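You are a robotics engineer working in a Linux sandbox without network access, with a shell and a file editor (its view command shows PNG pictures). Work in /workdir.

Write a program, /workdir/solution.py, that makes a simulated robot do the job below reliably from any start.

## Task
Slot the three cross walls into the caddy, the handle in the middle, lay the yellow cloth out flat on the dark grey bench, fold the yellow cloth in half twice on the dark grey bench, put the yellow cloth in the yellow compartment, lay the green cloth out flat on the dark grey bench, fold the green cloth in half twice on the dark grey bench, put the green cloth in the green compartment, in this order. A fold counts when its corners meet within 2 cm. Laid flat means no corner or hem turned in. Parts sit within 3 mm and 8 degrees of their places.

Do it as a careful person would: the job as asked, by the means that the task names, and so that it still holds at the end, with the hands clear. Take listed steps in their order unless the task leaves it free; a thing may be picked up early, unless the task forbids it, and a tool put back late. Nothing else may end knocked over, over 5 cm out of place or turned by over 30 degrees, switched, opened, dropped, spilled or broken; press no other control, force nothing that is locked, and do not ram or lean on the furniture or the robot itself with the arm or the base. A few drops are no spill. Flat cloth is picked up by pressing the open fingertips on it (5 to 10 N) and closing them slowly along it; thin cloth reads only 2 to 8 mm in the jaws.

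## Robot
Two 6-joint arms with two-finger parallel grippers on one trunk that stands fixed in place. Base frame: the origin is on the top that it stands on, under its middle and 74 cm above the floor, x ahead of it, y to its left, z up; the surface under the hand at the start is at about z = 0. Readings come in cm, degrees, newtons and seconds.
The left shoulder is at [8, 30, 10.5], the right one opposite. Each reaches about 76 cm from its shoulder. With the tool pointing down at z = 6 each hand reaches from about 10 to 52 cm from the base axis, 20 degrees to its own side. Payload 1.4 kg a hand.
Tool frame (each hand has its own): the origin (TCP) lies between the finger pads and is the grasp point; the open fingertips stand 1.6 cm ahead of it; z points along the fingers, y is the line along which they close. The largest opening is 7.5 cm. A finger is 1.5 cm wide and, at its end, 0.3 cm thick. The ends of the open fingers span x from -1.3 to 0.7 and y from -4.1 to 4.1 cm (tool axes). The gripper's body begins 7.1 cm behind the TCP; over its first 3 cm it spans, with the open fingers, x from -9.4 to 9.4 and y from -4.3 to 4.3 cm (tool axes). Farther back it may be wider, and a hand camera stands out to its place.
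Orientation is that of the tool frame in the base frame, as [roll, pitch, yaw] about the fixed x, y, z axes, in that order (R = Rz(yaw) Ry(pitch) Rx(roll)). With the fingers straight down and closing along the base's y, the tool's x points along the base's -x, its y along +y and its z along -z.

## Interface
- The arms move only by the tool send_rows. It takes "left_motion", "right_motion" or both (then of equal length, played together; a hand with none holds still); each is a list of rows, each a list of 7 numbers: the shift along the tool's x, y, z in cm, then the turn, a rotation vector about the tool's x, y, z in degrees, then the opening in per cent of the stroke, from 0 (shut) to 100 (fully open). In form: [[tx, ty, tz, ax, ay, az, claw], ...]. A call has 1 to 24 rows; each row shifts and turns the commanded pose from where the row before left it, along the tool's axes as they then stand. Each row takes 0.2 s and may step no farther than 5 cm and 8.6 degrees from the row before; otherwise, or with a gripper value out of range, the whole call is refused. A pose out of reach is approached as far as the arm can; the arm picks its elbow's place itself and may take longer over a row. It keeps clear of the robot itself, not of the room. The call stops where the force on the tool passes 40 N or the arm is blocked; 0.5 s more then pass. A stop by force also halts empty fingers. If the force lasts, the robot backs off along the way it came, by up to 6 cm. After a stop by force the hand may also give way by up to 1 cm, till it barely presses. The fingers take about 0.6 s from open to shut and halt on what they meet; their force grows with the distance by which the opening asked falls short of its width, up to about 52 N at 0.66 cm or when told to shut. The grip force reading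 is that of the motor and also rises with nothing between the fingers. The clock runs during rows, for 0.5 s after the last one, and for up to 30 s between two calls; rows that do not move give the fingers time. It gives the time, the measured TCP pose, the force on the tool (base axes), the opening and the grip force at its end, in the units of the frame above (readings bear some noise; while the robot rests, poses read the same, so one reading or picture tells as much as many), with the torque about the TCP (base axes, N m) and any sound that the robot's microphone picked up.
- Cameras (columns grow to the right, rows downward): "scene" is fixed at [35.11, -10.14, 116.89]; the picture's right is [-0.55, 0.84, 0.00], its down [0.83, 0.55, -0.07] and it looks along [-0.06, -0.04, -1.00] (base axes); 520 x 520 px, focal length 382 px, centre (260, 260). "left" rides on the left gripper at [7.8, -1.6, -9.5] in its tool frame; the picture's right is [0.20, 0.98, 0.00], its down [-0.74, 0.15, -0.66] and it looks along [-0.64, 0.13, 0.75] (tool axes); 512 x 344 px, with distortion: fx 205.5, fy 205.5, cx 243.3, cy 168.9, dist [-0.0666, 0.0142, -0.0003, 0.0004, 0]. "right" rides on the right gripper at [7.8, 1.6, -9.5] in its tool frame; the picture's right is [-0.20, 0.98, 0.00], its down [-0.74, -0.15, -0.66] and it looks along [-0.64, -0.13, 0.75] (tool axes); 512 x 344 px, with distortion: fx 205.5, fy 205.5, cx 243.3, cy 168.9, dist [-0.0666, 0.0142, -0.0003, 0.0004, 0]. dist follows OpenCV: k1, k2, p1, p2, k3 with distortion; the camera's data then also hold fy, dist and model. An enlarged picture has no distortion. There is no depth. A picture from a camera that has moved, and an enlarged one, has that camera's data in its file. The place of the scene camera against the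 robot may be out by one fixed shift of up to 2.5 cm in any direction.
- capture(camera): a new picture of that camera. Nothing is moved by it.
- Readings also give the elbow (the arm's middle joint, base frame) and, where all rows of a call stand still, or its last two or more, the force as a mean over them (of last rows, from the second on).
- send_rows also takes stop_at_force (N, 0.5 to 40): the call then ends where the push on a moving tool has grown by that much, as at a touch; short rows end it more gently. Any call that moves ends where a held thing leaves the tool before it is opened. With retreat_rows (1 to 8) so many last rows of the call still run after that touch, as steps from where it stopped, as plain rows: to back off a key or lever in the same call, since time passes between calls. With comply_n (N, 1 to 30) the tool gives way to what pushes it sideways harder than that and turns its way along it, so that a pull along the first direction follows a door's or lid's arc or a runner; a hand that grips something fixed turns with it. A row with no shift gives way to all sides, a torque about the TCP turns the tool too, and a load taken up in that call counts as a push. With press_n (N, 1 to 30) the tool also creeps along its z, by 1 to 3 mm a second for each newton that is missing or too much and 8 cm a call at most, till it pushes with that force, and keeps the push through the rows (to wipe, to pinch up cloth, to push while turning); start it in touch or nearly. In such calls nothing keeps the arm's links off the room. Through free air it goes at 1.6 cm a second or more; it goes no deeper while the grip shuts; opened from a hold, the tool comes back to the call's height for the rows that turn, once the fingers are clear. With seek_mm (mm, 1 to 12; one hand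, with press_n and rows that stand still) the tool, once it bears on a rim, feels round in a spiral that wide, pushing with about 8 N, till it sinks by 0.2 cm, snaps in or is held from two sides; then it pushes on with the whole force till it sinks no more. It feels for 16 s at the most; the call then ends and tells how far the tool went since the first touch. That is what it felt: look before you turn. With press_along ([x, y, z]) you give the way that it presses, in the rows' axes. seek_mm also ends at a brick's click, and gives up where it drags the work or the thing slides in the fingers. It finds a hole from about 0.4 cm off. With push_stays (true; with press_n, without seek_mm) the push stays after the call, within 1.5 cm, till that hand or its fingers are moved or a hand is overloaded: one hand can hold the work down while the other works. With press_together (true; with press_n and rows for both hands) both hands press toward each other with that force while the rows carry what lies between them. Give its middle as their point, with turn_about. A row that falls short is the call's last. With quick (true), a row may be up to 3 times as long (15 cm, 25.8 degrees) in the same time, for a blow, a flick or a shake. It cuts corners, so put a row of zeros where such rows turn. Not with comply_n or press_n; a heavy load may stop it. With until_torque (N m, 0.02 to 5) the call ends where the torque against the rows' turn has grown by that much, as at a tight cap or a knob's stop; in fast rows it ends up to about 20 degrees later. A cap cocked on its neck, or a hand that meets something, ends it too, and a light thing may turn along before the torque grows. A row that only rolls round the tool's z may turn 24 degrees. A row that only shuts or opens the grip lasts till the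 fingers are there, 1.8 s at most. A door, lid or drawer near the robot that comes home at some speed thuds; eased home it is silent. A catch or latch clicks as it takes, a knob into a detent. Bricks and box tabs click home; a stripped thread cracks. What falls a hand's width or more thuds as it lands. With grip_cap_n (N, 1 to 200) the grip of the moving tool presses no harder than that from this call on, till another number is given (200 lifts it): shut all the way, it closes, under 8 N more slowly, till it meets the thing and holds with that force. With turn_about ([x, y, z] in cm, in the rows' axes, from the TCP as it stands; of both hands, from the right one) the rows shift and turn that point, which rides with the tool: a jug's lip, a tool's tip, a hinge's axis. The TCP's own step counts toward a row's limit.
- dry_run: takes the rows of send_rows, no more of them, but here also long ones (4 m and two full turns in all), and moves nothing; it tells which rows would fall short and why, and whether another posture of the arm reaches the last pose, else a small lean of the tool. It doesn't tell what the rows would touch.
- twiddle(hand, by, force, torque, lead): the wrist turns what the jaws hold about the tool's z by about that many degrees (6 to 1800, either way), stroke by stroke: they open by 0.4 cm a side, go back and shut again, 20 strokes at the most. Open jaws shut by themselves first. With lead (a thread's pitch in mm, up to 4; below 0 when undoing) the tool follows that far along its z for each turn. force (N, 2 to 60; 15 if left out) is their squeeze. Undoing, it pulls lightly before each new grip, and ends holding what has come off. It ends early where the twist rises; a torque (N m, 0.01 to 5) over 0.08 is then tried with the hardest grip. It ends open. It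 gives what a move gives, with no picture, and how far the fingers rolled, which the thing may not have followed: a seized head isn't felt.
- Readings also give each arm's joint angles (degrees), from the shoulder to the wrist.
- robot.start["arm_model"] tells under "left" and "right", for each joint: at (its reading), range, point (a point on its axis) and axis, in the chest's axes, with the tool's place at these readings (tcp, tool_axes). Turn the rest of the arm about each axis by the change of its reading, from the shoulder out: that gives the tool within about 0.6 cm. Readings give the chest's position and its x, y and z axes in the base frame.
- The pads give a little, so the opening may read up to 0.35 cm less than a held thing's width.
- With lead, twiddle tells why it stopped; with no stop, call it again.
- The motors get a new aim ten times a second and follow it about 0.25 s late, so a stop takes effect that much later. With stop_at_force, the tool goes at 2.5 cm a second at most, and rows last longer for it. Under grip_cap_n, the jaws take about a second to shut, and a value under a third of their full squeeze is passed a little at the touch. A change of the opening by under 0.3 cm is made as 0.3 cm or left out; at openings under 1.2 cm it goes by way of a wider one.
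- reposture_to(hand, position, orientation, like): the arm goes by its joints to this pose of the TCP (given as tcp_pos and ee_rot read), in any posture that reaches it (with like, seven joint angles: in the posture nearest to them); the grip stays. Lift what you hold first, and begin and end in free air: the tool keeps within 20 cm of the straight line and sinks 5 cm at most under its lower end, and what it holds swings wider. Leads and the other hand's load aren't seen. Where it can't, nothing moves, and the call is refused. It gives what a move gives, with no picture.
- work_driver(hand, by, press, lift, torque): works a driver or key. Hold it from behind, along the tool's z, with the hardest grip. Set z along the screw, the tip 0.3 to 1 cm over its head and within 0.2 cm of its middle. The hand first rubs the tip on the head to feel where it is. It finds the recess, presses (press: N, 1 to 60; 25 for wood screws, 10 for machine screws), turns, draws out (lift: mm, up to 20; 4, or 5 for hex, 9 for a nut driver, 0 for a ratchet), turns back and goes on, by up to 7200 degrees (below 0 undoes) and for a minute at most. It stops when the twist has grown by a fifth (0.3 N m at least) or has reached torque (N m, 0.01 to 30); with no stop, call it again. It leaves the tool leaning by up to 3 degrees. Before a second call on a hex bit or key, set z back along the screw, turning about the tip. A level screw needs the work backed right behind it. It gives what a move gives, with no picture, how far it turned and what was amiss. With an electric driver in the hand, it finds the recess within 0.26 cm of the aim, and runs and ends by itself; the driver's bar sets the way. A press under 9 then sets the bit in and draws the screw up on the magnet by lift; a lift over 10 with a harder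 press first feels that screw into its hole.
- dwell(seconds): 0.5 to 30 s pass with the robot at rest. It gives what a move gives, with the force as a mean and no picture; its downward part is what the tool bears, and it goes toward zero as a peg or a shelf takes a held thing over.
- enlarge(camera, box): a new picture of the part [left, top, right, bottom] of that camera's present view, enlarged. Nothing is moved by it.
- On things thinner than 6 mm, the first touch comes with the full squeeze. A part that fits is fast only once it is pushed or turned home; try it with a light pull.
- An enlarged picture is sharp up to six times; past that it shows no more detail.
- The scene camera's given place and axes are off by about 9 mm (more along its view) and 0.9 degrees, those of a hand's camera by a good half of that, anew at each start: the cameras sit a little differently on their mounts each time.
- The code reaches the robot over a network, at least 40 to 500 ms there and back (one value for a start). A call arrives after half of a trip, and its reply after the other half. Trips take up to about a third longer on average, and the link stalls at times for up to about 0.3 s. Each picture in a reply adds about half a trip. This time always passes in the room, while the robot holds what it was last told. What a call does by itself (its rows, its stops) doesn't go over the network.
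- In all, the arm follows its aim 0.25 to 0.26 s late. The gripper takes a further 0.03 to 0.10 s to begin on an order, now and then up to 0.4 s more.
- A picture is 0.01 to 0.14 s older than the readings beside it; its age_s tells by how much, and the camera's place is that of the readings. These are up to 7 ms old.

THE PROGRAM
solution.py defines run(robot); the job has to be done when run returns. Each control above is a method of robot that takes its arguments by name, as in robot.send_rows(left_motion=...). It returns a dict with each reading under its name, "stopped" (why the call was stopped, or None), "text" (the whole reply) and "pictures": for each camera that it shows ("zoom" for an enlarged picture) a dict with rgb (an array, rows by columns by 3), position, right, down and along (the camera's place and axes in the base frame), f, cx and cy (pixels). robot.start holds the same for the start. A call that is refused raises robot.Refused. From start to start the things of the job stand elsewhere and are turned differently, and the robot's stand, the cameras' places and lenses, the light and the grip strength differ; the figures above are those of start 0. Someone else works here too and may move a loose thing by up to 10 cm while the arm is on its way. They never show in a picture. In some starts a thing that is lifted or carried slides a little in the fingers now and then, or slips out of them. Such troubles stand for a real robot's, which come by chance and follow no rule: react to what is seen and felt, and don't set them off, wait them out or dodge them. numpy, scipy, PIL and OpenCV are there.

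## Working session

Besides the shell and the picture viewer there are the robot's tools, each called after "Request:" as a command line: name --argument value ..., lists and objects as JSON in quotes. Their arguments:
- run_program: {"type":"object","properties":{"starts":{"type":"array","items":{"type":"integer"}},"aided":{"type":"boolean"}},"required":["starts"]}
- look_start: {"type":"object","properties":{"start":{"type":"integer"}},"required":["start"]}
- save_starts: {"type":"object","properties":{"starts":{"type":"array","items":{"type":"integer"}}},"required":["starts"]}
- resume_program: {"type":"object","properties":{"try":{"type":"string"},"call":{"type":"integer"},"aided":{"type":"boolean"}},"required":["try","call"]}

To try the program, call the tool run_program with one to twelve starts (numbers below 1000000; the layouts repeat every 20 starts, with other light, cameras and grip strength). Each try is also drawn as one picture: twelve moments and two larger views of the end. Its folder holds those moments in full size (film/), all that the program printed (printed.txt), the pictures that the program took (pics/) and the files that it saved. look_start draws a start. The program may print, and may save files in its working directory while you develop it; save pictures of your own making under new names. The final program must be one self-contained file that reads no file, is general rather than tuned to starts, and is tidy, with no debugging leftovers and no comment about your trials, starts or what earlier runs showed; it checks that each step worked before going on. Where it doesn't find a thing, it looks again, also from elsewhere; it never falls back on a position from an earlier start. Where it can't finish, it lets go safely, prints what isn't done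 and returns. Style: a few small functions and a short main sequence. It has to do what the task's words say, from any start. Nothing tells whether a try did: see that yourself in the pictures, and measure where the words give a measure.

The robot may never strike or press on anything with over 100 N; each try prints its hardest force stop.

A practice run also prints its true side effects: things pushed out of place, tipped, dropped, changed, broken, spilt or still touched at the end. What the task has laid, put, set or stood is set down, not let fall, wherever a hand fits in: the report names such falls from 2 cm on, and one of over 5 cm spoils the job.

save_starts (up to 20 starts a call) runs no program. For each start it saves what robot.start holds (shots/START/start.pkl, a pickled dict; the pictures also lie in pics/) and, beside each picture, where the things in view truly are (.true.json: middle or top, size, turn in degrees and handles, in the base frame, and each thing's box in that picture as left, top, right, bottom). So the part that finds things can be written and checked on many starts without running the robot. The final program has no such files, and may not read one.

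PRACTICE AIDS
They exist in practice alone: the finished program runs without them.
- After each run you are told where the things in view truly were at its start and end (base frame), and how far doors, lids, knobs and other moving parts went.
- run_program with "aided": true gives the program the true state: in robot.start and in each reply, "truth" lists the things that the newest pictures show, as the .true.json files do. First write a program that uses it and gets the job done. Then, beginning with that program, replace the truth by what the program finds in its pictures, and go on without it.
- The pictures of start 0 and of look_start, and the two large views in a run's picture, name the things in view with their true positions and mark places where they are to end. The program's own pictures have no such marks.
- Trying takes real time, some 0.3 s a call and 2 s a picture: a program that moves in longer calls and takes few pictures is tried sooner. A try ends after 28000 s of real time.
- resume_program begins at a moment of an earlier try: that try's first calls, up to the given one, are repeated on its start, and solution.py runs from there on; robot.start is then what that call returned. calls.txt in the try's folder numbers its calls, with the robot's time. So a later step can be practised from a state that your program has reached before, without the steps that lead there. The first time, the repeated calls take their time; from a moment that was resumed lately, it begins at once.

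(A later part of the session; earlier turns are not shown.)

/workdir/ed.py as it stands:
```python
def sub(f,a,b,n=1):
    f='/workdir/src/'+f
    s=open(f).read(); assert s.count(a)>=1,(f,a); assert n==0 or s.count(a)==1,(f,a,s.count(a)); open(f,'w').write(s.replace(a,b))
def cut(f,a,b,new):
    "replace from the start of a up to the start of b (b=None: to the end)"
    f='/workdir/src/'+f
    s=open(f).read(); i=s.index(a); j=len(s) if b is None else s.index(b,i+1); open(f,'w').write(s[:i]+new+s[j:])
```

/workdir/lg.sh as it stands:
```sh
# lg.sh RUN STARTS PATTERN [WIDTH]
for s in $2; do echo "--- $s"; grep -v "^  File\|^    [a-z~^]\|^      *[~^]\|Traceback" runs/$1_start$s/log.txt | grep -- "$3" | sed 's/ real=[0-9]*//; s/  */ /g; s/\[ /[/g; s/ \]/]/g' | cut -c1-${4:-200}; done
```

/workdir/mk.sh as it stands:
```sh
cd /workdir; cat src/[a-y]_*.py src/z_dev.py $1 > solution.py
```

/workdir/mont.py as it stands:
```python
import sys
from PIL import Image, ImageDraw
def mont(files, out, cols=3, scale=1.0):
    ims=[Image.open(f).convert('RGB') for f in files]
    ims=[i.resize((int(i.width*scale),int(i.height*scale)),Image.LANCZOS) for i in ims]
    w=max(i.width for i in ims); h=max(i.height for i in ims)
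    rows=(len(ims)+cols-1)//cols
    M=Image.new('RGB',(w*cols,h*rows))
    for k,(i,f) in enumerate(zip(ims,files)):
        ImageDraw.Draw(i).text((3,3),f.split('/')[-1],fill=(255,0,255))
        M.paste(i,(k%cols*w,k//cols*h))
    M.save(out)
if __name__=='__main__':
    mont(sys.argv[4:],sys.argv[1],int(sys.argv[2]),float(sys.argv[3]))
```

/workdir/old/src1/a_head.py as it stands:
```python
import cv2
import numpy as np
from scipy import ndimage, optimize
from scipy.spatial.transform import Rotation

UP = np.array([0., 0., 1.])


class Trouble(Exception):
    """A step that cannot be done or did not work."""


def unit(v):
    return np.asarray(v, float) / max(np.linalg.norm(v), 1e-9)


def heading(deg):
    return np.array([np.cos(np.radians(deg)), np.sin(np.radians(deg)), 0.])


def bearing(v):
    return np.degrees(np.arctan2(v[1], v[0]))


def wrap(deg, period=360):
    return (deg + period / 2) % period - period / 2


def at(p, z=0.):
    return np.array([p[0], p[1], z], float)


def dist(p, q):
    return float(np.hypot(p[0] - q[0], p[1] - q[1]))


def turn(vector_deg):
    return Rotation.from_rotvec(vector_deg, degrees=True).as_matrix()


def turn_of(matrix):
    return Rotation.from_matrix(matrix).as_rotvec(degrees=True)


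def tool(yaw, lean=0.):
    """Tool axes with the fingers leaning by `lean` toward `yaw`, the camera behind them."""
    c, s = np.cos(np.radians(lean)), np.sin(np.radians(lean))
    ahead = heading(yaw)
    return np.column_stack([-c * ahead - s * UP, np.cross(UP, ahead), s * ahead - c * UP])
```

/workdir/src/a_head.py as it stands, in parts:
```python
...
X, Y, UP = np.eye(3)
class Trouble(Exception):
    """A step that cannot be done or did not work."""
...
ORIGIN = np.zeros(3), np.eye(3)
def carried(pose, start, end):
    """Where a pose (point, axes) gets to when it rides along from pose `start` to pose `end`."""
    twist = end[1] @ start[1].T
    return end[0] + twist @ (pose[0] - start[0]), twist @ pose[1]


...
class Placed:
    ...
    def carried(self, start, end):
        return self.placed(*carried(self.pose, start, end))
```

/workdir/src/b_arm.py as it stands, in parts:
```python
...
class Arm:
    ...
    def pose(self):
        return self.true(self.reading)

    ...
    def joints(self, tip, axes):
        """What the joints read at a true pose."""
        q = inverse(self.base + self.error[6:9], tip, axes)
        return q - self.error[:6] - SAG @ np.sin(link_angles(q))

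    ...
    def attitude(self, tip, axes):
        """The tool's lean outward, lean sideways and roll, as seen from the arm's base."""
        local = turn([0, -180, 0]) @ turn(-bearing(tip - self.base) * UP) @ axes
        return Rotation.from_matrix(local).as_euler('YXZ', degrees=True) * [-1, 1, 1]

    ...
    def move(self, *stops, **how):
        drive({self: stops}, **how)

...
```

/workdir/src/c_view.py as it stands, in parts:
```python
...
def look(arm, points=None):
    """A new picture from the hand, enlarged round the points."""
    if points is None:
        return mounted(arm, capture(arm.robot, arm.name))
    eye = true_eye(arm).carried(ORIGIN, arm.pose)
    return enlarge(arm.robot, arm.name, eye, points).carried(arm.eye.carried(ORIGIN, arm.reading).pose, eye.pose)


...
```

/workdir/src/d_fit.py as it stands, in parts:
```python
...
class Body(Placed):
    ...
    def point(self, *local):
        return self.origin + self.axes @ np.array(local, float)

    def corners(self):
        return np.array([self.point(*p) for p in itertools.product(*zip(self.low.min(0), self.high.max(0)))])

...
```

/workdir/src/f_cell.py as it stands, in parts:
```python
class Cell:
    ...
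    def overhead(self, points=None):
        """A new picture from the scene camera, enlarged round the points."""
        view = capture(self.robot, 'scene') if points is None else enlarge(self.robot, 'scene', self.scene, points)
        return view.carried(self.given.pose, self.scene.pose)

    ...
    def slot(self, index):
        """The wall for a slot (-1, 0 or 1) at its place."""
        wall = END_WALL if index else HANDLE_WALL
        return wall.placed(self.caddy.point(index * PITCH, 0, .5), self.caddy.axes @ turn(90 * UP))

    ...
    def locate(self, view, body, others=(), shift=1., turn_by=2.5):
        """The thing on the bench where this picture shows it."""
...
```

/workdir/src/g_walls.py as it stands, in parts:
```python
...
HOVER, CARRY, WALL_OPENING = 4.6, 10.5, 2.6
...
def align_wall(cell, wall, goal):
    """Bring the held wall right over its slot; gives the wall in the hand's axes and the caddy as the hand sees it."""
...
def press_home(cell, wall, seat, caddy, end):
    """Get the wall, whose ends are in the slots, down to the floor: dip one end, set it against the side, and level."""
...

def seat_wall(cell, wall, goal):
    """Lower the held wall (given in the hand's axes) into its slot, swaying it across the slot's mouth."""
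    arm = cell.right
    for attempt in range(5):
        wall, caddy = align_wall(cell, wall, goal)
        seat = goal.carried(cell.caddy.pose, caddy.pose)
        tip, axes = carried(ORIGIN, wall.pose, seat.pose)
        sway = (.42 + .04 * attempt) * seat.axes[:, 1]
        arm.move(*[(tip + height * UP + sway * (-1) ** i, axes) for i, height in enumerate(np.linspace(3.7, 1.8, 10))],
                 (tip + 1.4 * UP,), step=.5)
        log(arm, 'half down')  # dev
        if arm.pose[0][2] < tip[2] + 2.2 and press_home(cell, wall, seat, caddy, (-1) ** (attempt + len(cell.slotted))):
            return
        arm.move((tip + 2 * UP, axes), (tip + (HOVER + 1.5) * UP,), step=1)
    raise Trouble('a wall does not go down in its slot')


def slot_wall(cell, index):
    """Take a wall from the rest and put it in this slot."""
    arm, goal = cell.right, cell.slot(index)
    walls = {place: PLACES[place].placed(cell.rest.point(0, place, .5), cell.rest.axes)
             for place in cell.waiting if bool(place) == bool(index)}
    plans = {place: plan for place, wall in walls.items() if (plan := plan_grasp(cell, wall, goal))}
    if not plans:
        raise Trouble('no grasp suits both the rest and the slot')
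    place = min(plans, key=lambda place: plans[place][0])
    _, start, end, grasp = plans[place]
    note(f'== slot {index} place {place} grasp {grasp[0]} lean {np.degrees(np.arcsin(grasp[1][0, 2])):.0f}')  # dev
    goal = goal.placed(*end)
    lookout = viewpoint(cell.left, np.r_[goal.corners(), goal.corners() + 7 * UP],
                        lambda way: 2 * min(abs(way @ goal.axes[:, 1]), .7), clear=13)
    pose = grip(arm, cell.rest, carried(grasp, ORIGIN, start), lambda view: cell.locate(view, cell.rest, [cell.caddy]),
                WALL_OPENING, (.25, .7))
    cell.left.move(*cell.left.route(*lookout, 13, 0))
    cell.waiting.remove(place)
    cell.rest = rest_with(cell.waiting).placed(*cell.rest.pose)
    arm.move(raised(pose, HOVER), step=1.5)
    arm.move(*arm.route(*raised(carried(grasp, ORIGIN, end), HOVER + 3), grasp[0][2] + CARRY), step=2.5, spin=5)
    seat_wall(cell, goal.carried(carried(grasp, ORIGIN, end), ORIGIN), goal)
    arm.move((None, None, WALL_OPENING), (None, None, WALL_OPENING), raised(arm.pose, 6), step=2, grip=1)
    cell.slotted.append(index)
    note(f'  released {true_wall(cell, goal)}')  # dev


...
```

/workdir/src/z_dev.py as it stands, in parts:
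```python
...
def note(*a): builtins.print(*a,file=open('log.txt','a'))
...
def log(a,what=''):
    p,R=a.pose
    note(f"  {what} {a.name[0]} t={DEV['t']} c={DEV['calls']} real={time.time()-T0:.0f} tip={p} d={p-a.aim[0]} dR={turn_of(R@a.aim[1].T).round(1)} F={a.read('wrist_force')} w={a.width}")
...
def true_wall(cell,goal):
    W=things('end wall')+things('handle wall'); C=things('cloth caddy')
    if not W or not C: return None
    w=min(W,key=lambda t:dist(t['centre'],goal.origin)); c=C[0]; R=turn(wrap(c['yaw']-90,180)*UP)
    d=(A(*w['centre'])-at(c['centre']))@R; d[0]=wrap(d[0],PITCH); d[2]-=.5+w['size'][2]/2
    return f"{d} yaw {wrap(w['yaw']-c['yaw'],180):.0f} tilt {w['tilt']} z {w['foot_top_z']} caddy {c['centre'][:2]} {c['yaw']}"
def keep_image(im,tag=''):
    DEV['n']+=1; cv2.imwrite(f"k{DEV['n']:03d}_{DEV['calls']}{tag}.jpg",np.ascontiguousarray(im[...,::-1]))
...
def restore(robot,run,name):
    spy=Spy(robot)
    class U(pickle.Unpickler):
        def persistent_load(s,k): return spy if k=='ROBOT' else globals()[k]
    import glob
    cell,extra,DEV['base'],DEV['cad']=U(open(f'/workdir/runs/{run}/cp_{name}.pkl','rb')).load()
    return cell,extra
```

View /workdir/v/m.png

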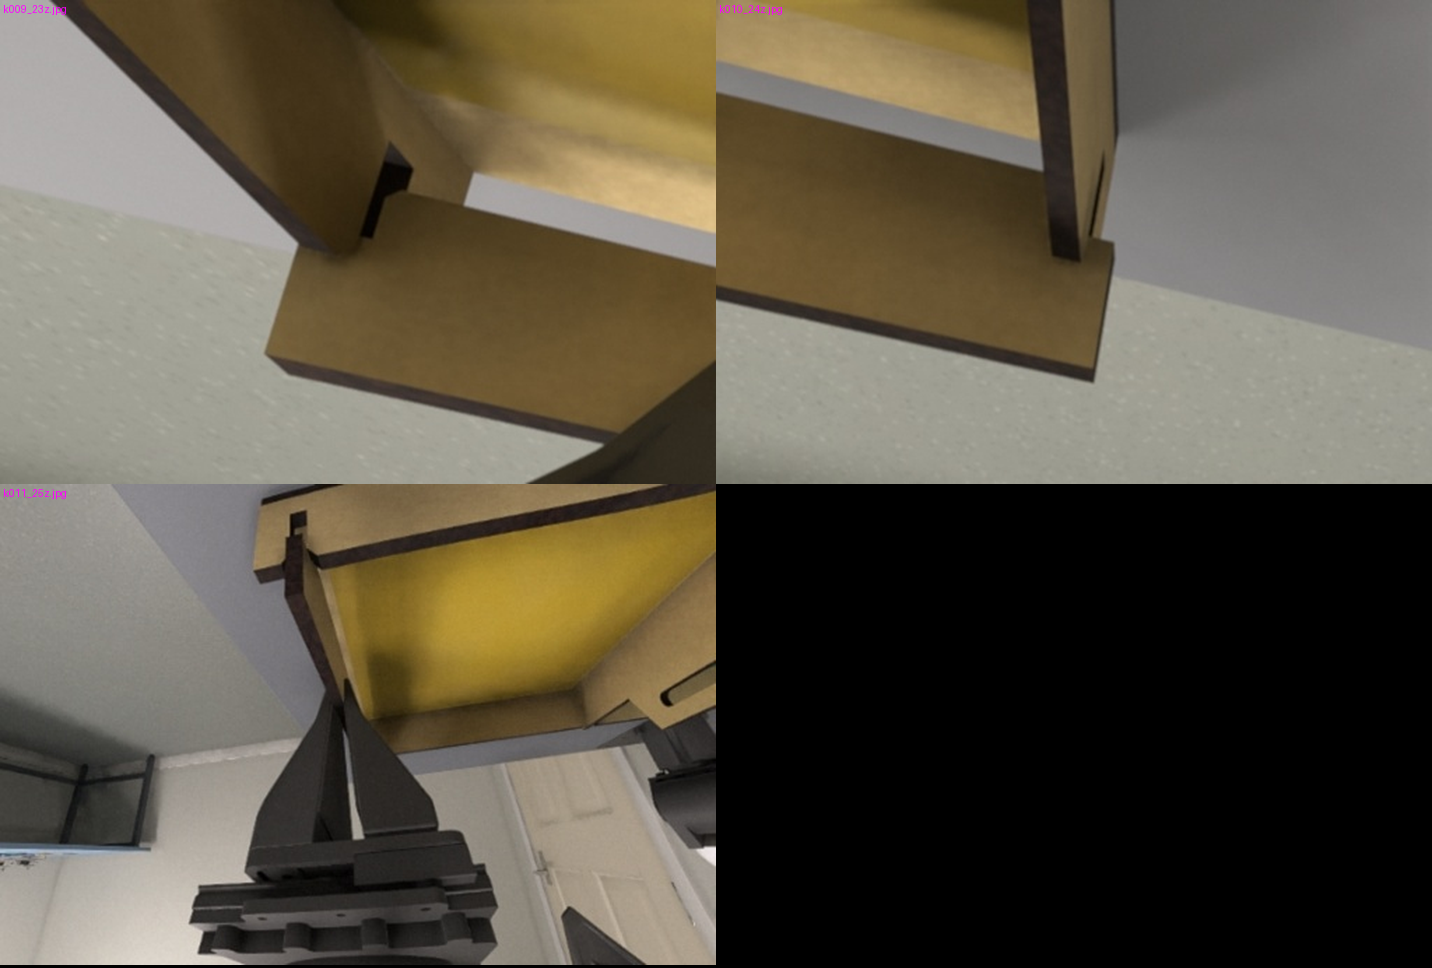

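```bash
cd /workdir; cat > e12.py <<'E'
def run(robot):
    cell,_=restore(robot,'022_start6','wall1')
    for a in cell.arms: a.reply=robot.start
    s=cell.slot(1)
    for e in (-9.45,9.45): keep_image(look(cell.left,s.point(e,0,3.5)+2.5*np.r_[np.eye(3),-np.eye(3)]).rgb,'z')
    keep_image(look(cell.right).rgb,'z'); note(true_wall(cell,s),cell.right.attitude(*cell.right.pose),cell.right.joints(*cell.right.pose))
    keep_image(cell.overhead(s.corners()+[[-3,-3,0],[3,3,0]]*4).rgb,'z')
E
bash mk.sh e12.py
```

```text
(no output)
```

Request:
resume_program --try "022_start6" --call 68 --aided true

```text
start 6: the program ran to its end; ended at 121 s after 4 calls; force stops 0; side effects: caddy end0 is still touched; picture: runs/024_start6/film.png
truly, at the start (base frame, cm): end wall middle [26.0, -22.8, 2.3], turned 165.0 degrees; handle wall middle [26.8, -19.7, 3.6], turned 165.0 degrees; end wall middle [27.6, -16.6, 2.3], turned 165.0 degrees; yellow cloth middle [35.5, -66.4, 0.0], its own corners [[47.2, -83.4, 0.1], [52.4, -55.7, 0.1], [24.5, -50.1, 0.1], [19.4, -77.7, 0.1]], 100% lying open; dark grey bench top [13.5, -29.0, 0.0], turned 90.0 degrees; yellow compartment top [35.4, 5.5, 0.5], turned 90.0 degrees; green cloth middle [9.3, -65.5, 0.1], its own corners [[21.0, -82.5, 0.1], [26.2, -54.8, 0.1], [-1.6, -49.2, 0.1], [-6.8, -76.8, 0.1]], 100% lying open; green compartment top [16.6, 5.5, 0.5], turned 90.0 degrees; wall rest middle [26.8, -19.7, 0.8], turned 75.0 degrees; cloth caddy middle [26.0, 5.5, 2.0], turned 90.0 degrees
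truly, at the end (base frame, cm): end wall middle [44.9, 5.2, 5.6], turned -90.0 degrees; handle wall middle [25.9, 5.4, 3.6], turned -91.0 degrees; end wall middle [27.6, -16.7, 2.3], turned 164.0 degrees; yellow cloth middle [35.5, -66.4, 0.0], its own corners [[47.2, -83.4, 0.1], [52.4, -55.7, 0.1], [24.5, -50.1, 0.1], [19.4, -77.7, 0.1]], 100% lying open; yellow compartment top [35.3, 5.2, 0.5], turned 89.0 degrees; green cloth middle [9.3, -65.5, 0.1], its own corners [[21.0, -82.5, 0.1], [26.2, -54.8, 0.1], [-1.6, -49.2, 0.1], [-6.8, -76.8, 0.1]], 100% lying open; green compartment top [16.5, 5.4, 0.5], turned 89.0 degrees; cloth caddy middle [25.9, 5.3, 2.0], turned 89.0 degrees; wall rest middle [26.7, -19.8, 0.8], turned 74.0 degrees; wipes carton middle [-13.0, 24.0, 5.5], turned 86.0 degrees
```

```bash
cd /workdir; bash lg.sh 024 6 "." 250 | tail -n 14; python3 mont.py v/m.png 2 1.3 runs/024_start6/k*z.jpg
```

```text
--- 6
[0.2 0.23 3.35] yaw 1 tilt 6 z [2.9, 8.3] caddy [25.9, 5.3] 89.0 [19.78 -20.09 -46.83] [37.15 39.38 64.17 54.29 20.46 -48.68]
```

View /workdir/v/m.png

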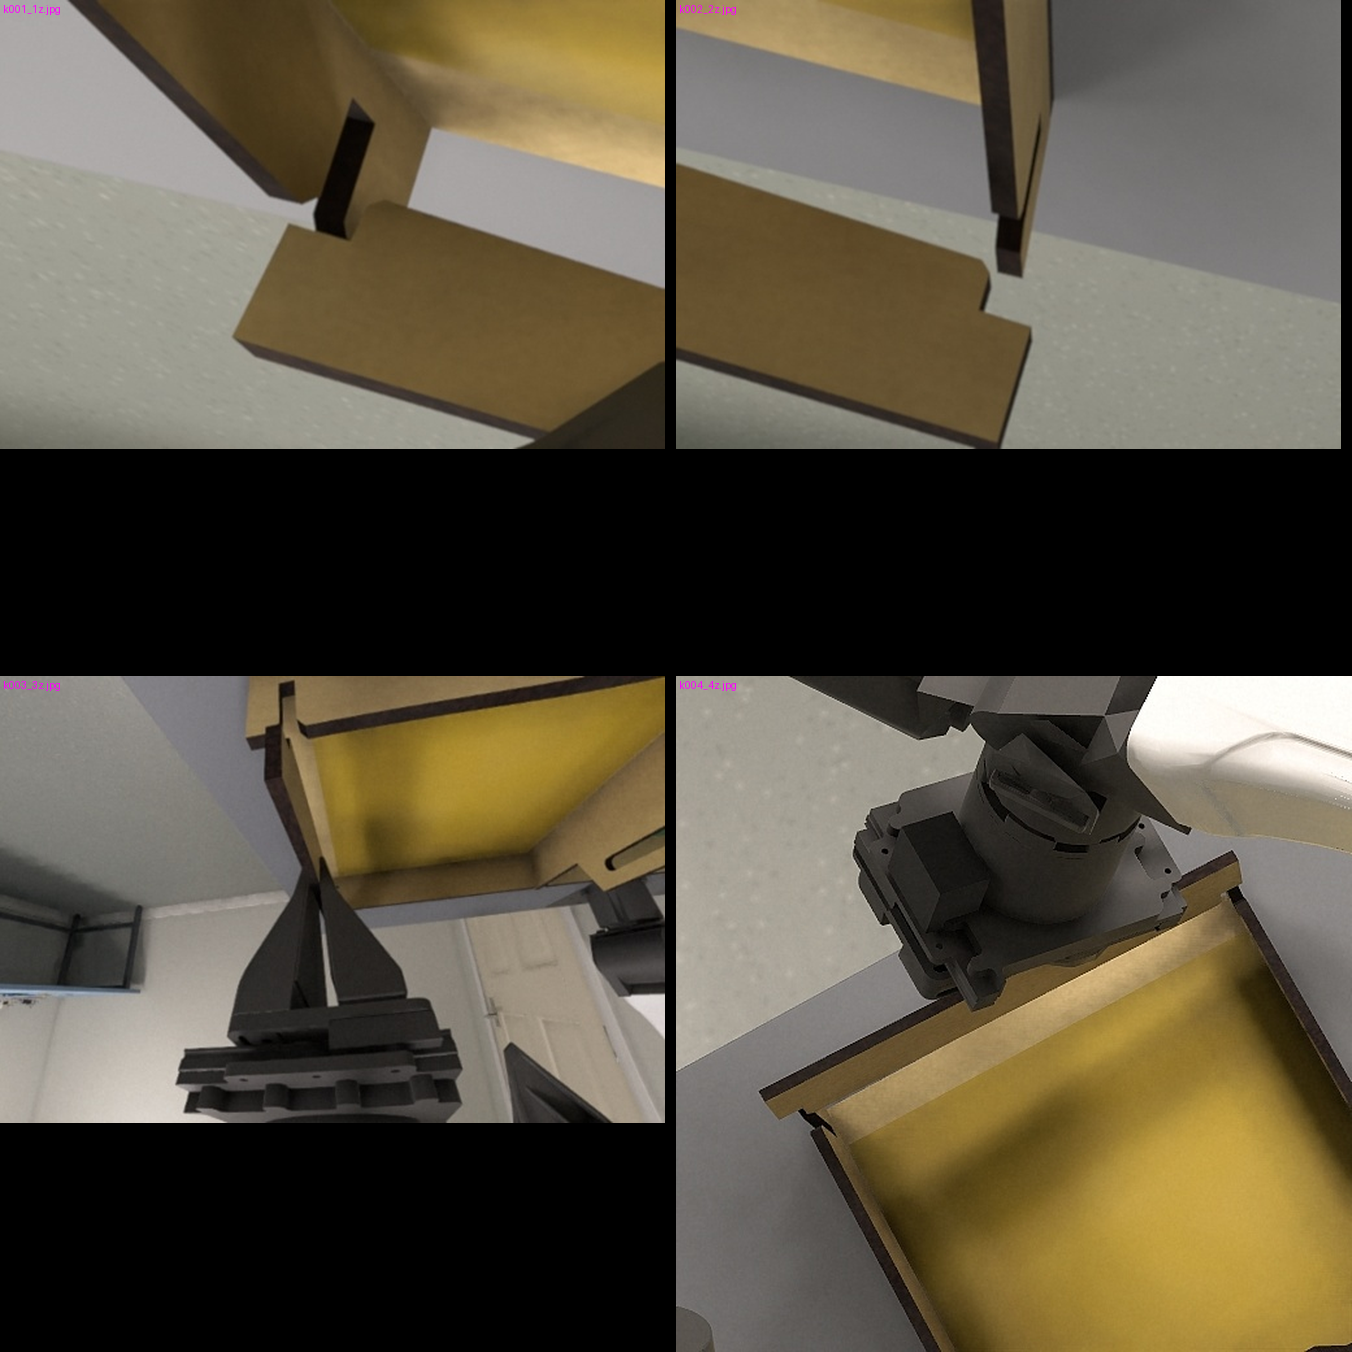

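```bash
cd /workdir; PYTHONPATH=. python3 - <<'E'
from ed import *
cut('g_walls.py','def seat_wall','def slot_wall','''def seat_wall(cell, wall, goal):
    """Lower the held wall (given in the hand's axes) into its slot, swaying it once it is in the slot's mouth."""
    arm, drift = cell.right, 0.
    for attempt in range(6):
        wall, caddy = align_wall(cell, wall, goal)
        seat = goal.carried(cell.caddy.pose, caddy.pose)
        (tip, axes), across = carried(ORIGIN, wall.pose, seat.pose), seat.axes[:, 1]
        arm.move((tip + 2 * UP - drift * across, axes), step=.5)
        log(arm, 'mouth')  # dev
        note(f'     true {true_wall(cell, goal)}', look(arm) and true_wall(cell, goal))  # dev
        arm.move(*[(tip + height * UP + (sway - drift) * across,)
                   for height, sway in ((1.9, .45), (1.8, -.45), (1.7, .45), (1.6, -.45), (1.4, 0))], step=.4)
        log(arm, 'half down')  # dev
        if arm.pose[0][2] < tip[2] + 2.2 and press_home(cell, wall, seat, caddy, (-1) ** (attempt + len(cell.slotted))):
            return
        held = wall.carried(ORIGIN, arm.pose)
        seat = goal.carried(cell.caddy.pose, cell.locate(look(arm), cell.caddy, [held]).pose)
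        drift = np.clip(drift + .6 * (held.origin - seat.origin) @ across, -.35, .35)
        note(f'  stuck drift {drift:.2f} {across} true {true_wall(cell, goal)}')  # dev
        arm.move((tip + 2 * UP, axes), (tip + (HOVER + 1.5) * UP,), step=1)
    raise Trouble('a wall does not go down in its slot')


''')
E
bash lg.sh 022 "1" "level" 150 | head -12
```

```text
--- 1
 level 0.25 r t=192.3 c=106 tip=[39.73 -60.37 0.16] d=[-0.25 0.31 0.95] dR=[0.7 0.2 0.4] F=[-0.1 -1. 5.9] w=7.49
 level 0.28 r t=193.2 c=107 tip=[39.58 -60.53 0.25] d=[-0.39 0.16 1.04] dR=[-0. 0.7 0.4] F=[3.9 -3.3 6.] w=7.49
 level 0.19 r t=194.0 c=108 tip=[39.62 -60.56 0.36] d=[-0.35 0.12 1.15] dR=[0. 0.8 0.3] F=[4.5 -3.5 4.6] w=7.5
 level 0.24 r t=195.0 c=109 tip=[39.61 -60.55 0.46] d=[-0.36 0.13 1.25] dR=[-0.3 0.5 0.3] F=[3.5 -4.1 4.6] w=7.49
 level 0.23 r t=195.8 c=110 tip=[39.6 -60.58 0.53] d=[-0.37 0.1 1.32] dR=[-0.2 0.5 0.1] F=[4.1 -2.8 4.4] w=7.49
 level 0.23 r t=215.4 c=120 tip=[33.43 -30.62 -0.06] d=[-0.29 0.11 0.98] dR=[0.2 0.8 0.4] F=[0.1 -1.1 11.5] w=7.5
 level 0.40 r t=216.3 c=121 tip=[33.42 -30.7 0.06] d=[-0.3 0.03 1.09] dR=[0.4 0.5 0.5] F=[1.5 -0.9 10.9] w=7.49
 level 0.43 r t=217.1 c=122 tip=[33.41 -30.66 0.19] d=[-0.31 0.07 1.23] dR=[0.2 0.1 0.5] F=[1.1 -0.4 9.8] w=7.5
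 level 0.43 r t=218.0 c=123 tip=[33.42 -30.71 0.28] d=[-0.3 0.02 1.32] dR=[0.5 0. 0.2] F=[0.8 -1.7 10.1] w=7.5
 level 0.44 r t=218.8 c=124 tip=[33.43 -30.7 0.35] d=[-0.3 0.02 1.38] dR=[0.3 0.1 0.4] F=[1.6 -0.6 11.] w=7.5
 level 0.24 r t=236.0 c=134 tip=[33.21 -24.79 -0.03] d=[-0.39 -0.03 0.98] dR=[-0. 0.8 -0.5] F=[0.9 -0.4 11.8] w=7.49
```

```bash
cd /workdir && ls && wc -l src/*.py && cat src/a_head.py src/b_arm.py
```

```text
calfit.pkl
dev.py
e1.py
e10.py
e11.py
e12.py
e2.py
e3.py
e4.py
e5.py
e6.py
e7.py
e8.py
e9.py
ed.py
kin.py
last.sh
lg.sh
lib.py
lib0.py
mk.sh
mock.py
mont.py
old
pics
runs
shots
solution.py
src
start0
t1.py
t10.py
t11.py
t12.py
t13.py
t14.py
t15.py
t16.py
t2.py
t3.py
t4.py
t5.py
t6.py
t7.py
t8.py
t9.py
v
   97 src/a_head.py
  211 src/b_arm.py
   99 src/c_view.py
  231 src/d_fit.py
   67 src/e_calibrate.py
   77 src/f_cell.py
  165 src/g_walls.py
  183 src/h_cloth.py
   71 src/z_dev.py
 1201 total
"""Slot the cross walls into the caddy, then fold both cloths twice and put each in its compartment.

Lengths are in cm and angles in degrees, in the robot's base frame.
"""
import copy
import itertools

import cv2
import numpy as np
from scipy import ndimage, optimize
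from scipy.spatial.transform import Rotation

X, Y, UP = np.eye(3)


class Trouble(Exception):
    """A step that cannot be done or did not work."""


class Stopped(Trouble):
    """A move that the robot cut short."""


class Lost(Trouble):
    """A thing that is not where it was thought to be."""


class Slipped(Stopped):
    """A held thing left the fingers."""


def unit(v):
    return np.asarray(v, float) / max(np.linalg.norm(v), 1e-9)


def heading(deg):
    return np.array([np.cos(np.radians(deg)), np.sin(np.radians(deg)), 0.])


def bearing(v):
    return np.degrees(np.arctan2(v[1], v[0]))


def wrap(deg, period=360):
    return (deg + period / 2) % period - period / 2


def at(p, z=0.):
    return np.array([p[0], p[1], z], float)


def dist(p, q):
    return float(np.hypot(p[0] - q[0], p[1] - q[1]))


def turn(vector):
    return Rotation.from_rotvec(vector, degrees=True).as_matrix()


def turn_of(matrix):
    return Rotation.from_matrix(matrix).as_rotvec(degrees=True)


def tool(yaw, lean=0.):
    """Tool axes with the fingers leaning by `lean` toward `yaw`, the camera behind them."""
    c, s = np.cos(np.radians(lean)), np.sin(np.radians(lean))
    ahead = heading(yaw)
    return np.column_stack([-c * ahead - s * UP, np.cross(UP, ahead), s * ahead - c * UP])


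ORIGIN = np.zeros(3), np.eye(3)


def carried(pose, start, end):
    """Where a pose (point, axes) gets to when it rides along from pose `start` to pose `end`."""
    twist = end[1] @ start[1].T
    return end[0] + twist @ (pose[0] - start[0]), twist @ pose[1]


def raised(pose, by):
    return pose[0] + by * UP, pose[1]


class Placed:
    """Something with an `origin` and `axes`."""

    @property
    def pose(self):
        return self.origin, self.axes

    def placed(self, origin, axes):
        other = copy.copy(self)
        other.origin, other.axes = np.array(origin, float), axes
        return other

    def carried(self, start, end):
        return self.placed(*carried(self.pose, start, end))


# ---------------------------------------------------------------- arms

LINKS = np.array([26.4, 25.22, 7.4])
SHOULDER, HAND, HAND_OFFSET, TIP, STROKE, ELBOW_BEND = 2., 16.63, 4.4, 1.6, 7.5, 13.77
JOINT_LOW = np.array([-145, -88, ELBOW_BEND, -88, -88, -118])
JOINT_HIGH = np.array([145, 118, 175, 88, 88, 118])
SAG = np.array([[0, 0, 0], [.13, .08, .03], [0, .06, .02], [0, 0, .25], [0, 0, 0], [0, 0, 0]])


def link_angles(q):
    return np.radians([q[1], q[1] + q[2] - ELBOW_BEND, q[1] + q[2] + q[3]])


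def forward(base, q):
    """The fingertip point and tool axes at these joint angles."""
    angles = link_angles(q)
    wrist = base + (SHOULDER + LINKS @ np.sin(angles)) * heading(q[0]) + LINKS @ np.cos(angles) * UP
    axes = turn(q[0] * UP) @ Rotation.from_euler('YXZ', [q[1] + q[2] + q[3], -q[4], q[5]], degrees=True).as_matrix()
    return wrist + axes @ [HAND_OFFSET, 0, HAND + TIP], axes


def inverse(base, tip, axes):
    """The joint angles for a pose; a point too far away gives a straight elbow."""
    upper, fore, link = LINKS
    z, wrist = axes[:, 2], tip - axes @ [HAND_OFFSET, 0, HAND + TIP] - base
    out = unit(at(wrist))
    pitch = np.arctan2(z @ out, z[2]) % (2 * np.pi)
    a, b = wrist @ out - SHOULDER - link * np.sin(pitch), wrist[2] - link * np.cos(pitch)
    elbow = np.arccos(np.clip((a * a + b * b - upper ** 2 - fore ** 2) / (2 * upper * fore), -1, 1))
    shoulder = np.arctan2(a, b) - np.arctan2(fore * np.sin(elbow), upper + fore * np.cos(elbow))
    x = np.cos(pitch) * out - np.sin(pitch) * UP
    q = np.degrees([np.arctan2(out[1], out[0]), shoulder, elbow, pitch - shoulder - elbow,
                    np.arcsin(z[1] * out[0] - z[0] * out[1]), np.arctan2(-axes[:, 1] @ x, axes[:, 0] @ x)])
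    return q + [0, 0, ELBOW_BEND, -ELBOW_BEND, 0, 0]


def trailing(q, side):
    """How far each joint stays behind its command: by its load, and by its friction in the way it turns."""
    reach = LINKS @ np.sin(link_angles(q))
    return (np.array([.12 * side, -.13 - .006 * reach, -.04, 0, .007 * q[4], .14 * side]),
            np.array([.33, .1 + .029 * reach, .92, .95, .95, .82]))


class Arm:
    """One arm. A pose is (fingertip point, tool axes) as it truly is, once `error` has been measured."""

    def __init__(self, robot, name):
        self.robot, self.name, self.reply = robot, name, robot.start
        self.side = 1 if name == 'left' else -1
        self.base = np.array([6., 30. * self.side, 10.5])
        self.error = np.zeros(15)  # joint offsets, shift of the base, shift and turn of the camera
        self.opening = self.width
        self.eye = View(robot.start['pictures'][name]).carried(self.reading, ORIGIN)
        self.anchor()

    def read(self, what):
        return np.array(self.reply[f'{self.name}_{what}'])

    @property
    def width(self):
        return float(self.read('gripper_width'))

    @property
    def reading(self):
        axes = Rotation.from_euler('xyz', self.read('ee_rot'), degrees=True).as_matrix()
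        return self.read('tcp_pos') + TIP * axes[:, 2], axes

    @property
    def pose(self):
        return self.true(self.reading)

    def true(self, reading):
        q = inverse(self.base, *reading)
        return forward(self.base + self.error[6:9], q + self.error[:6] + SAG @ np.sin(link_angles(q)))

    def joints(self, tip, axes):
        """What the joints read at a true pose."""
        q = inverse(self.base + self.error[6:9], tip, axes)
        return q - self.error[:6] - SAG @ np.sin(link_angles(q))

    def margin(self, tip, axes):
        """Degrees left to the nearest joint limit."""
        q = self.joints(tip, axes)
        return min((q - JOINT_LOW).min(), (JOINT_HIGH - q).min(), q[2] - ELBOW_BEND - 10)

    def anchor(self):
        """Make the commanded pose a known one: the present pose."""
        tip, axes = self.command = self.reading
        self.aim, self.lead = self.pose, np.zeros(6)
        try:
            self.reply = self.robot.reposture_to(
                hand=self.name, position=(tip - TIP * axes[:, 2]).tolist(),
                orientation=Rotation.from_matrix(axes).as_euler('xyz', degrees=True).tolist())
        except self.robot.Refused:
            pass

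    def attitude(self, tip, axes):
        """The tool's lean outward, lean sideways and roll, as seen from the arm's base."""
        local = turn([0, -180, 0]) @ turn(-bearing(tip - self.base) * UP) @ axes
        return Rotation.from_matrix(local).as_euler('YXZ', degrees=True) * [-1, 1, 1]

    def reaching(self, tip, attitude):
        """The pose with this attitude, leant farther out and rolled back where the joints need it."""
        out, side, roll = attitude
        while out < 80:
            axes = turn(bearing(tip - self.base) * UP) @ Rotation.from_euler(
                'YXZ', [180 - out, side, roll], degrees=True).as_matrix()
            q = self.joints(tip, axes)
            if abs(q[5]) > JOINT_HIGH[5] - 2 and abs(roll) > 1:
                roll -= np.sign(roll)
            elif q[3] > JOINT_HIGH[3] - 2 or q[2] < ELBOW_BEND + 12:
                out += .5
            elif self.margin(tip, axes) > 1.9:
                return tip, axes
            else:
                break
        raise Trouble(f'the {self.name} hand cannot reach {tip.round(1)}')

    def between(self, start, end, count):
        """Poses and openings along the straight line between two stops."""
        a, b = self.attitude(*start[:2]), self.attitude(*end[:2])
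        return [(*self.reaching(start[0] + t * (end[0] - start[0]), a + t * (b - a)), start[2] + t * (end[2] - start[2]))
                for t in np.arange(1, count + 1) / count]

    def row(self, q):
        """The row that takes the commanded pose to these joint readings."""
        (p, a), (r, b) = self.command, forward(self.base, np.clip(q, JOINT_LOW + .5, JOINT_HIGH - .5))
        self.command = r, b
        shift = a.T @ (r - TIP * b[:, 2] - p + TIP * a[:, 2])
        return [*shift.tolist(), *turn_of(a.T @ b).tolist(), float(np.clip(100 * self.opening / STROKE, 0, 100))]

    def rows(self, poses):
        """Rows through the poses; each joint is led by its dead band in the way it turns."""
        rows, last = [], self.joints(*self.aim)
        for tip, axes, self.opening in poses:
            q = self.joints(tip, axes)
            load, band = trailing(q, self.side)
            self.lead = self.lead + np.clip(np.clip(self.lead + 8 * (q - last), -band, band) - self.lead, -1, 1)
            rows.append(self.row(q + load + self.lead))
            last, self.aim = q, (tip, axes)
        return rows

    def move(self, *stops, **how):
        drive({self: stops}, **how)

    def route(self, tip, axes, height, opening=None):
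        """Stops that lead up to `height`, round the arm's base and down to the pose."""
        start = self.aim[0]
        ends = np.array([[dist(p, self.base), bearing(p - self.base), *self.attitude(p, a)]
                         for p, a in (self.aim, (tip, axes))])
        stops = [(at(start, max(start[2], height)),)]
        for t in (1 / 3, 2 / 3, 1):
            radius, angle, *attitude = ends[0] + t * (ends[1] - ends[0])
            z = max(height, start[2] + t * (tip[2] - start[2]))
            stops.append((*self.reaching(at(self.base + radius * heading(angle), z), attitude), opening))
        return stops + [(tip, axes)]


def send(rows, **options):
    """Play rows for one arm or both; a stop leaves the commanded pose unknown, so it is set anew."""
    arms = list(rows)
    for i in range(0, len(rows[arms[0]]), 24):
        reply = arms[0].robot.send_rows(**{a.name + '_motion': rows[a][i:i + 24] for a in arms}, **options)
        for arm in arms:
            arm.reply = reply
        if reply['stopped'] or 'out of reach' in reply['text']:
            for arm in arms:
                arm.opening = rows[arm][i][6] * STROKE / 100
                arm.anchor()
            why = str(reply['stopped'] or 'a pose was out of reach')
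            raise (Slipped if 'left the tool' in why else Stopped)(why)


def drive(plans, step=3.4, spin=6., grip=2.5, **options):
    """Move arms together through stops (tip, axes, opening); None keeps what was before."""
    paths = {arm: [(*arm.aim, arm.opening)] for arm in plans}
    for stops in itertools.zip_longest(*plans.values(), fillvalue=()):
        ends = {arm: tuple(old if new is None else new for old, new in zip(paths[arm][-1], (*stop, None, None, None)))
                for arm, stop in zip(plans, stops)}
        count = 1
        while True:
            legs = {arm: arm.between(paths[arm][-1], ends[arm], count) for arm in plans}
            need = max(max(np.linalg.norm(b[0] - a[0]) / step, np.linalg.norm(turn_of(a[1].T @ b[1])) / spin,
                           abs(b[2] - a[2]) / grip)
                       for arm in plans for a, b in zip(paths[arm][-1:] + legs[arm], legs[arm]))
            if need <= 1.001 or count > 150:
                break
            count = int(np.ceil(count * need - .001))
        for arm in plans:
            paths[arm] += legs[arm]
    send({arm: arm.rows(paths[arm][1:]) for arm in plans}, **options)


def settle(*arms, within=.15, tries=3):
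    """Work the arms, in free air, up to the poses they were aimed at."""
    for _ in range(tries):
        rows = {}
        for arm in arms:
            off, twist = arm.aim[0] - arm.pose[0], turn_of(arm.aim[1] @ arm.pose[1].T)
            if np.linalg.norm(off) < within and np.linalg.norm(twist) < 4 * within:
                continue
            goal, now, start = arm.joints(*arm.aim), arm.joints(*arm.pose), inverse(arm.base, *arm.command)
            load, band = trailing(goal, arm.side)
            lag, way = start - now - load, np.sign(goal - now)
            arm.lead = np.where(abs(goal - now) > .12, way * np.clip(way * lag, band, 2.2 * band), .5 * lag)
            rows[arm] = [arm.row(start + t * (goal + load + arm.lead - start)) for t in (.5, 1, 1)]
        if not rows:
            return
        send(rows)
```

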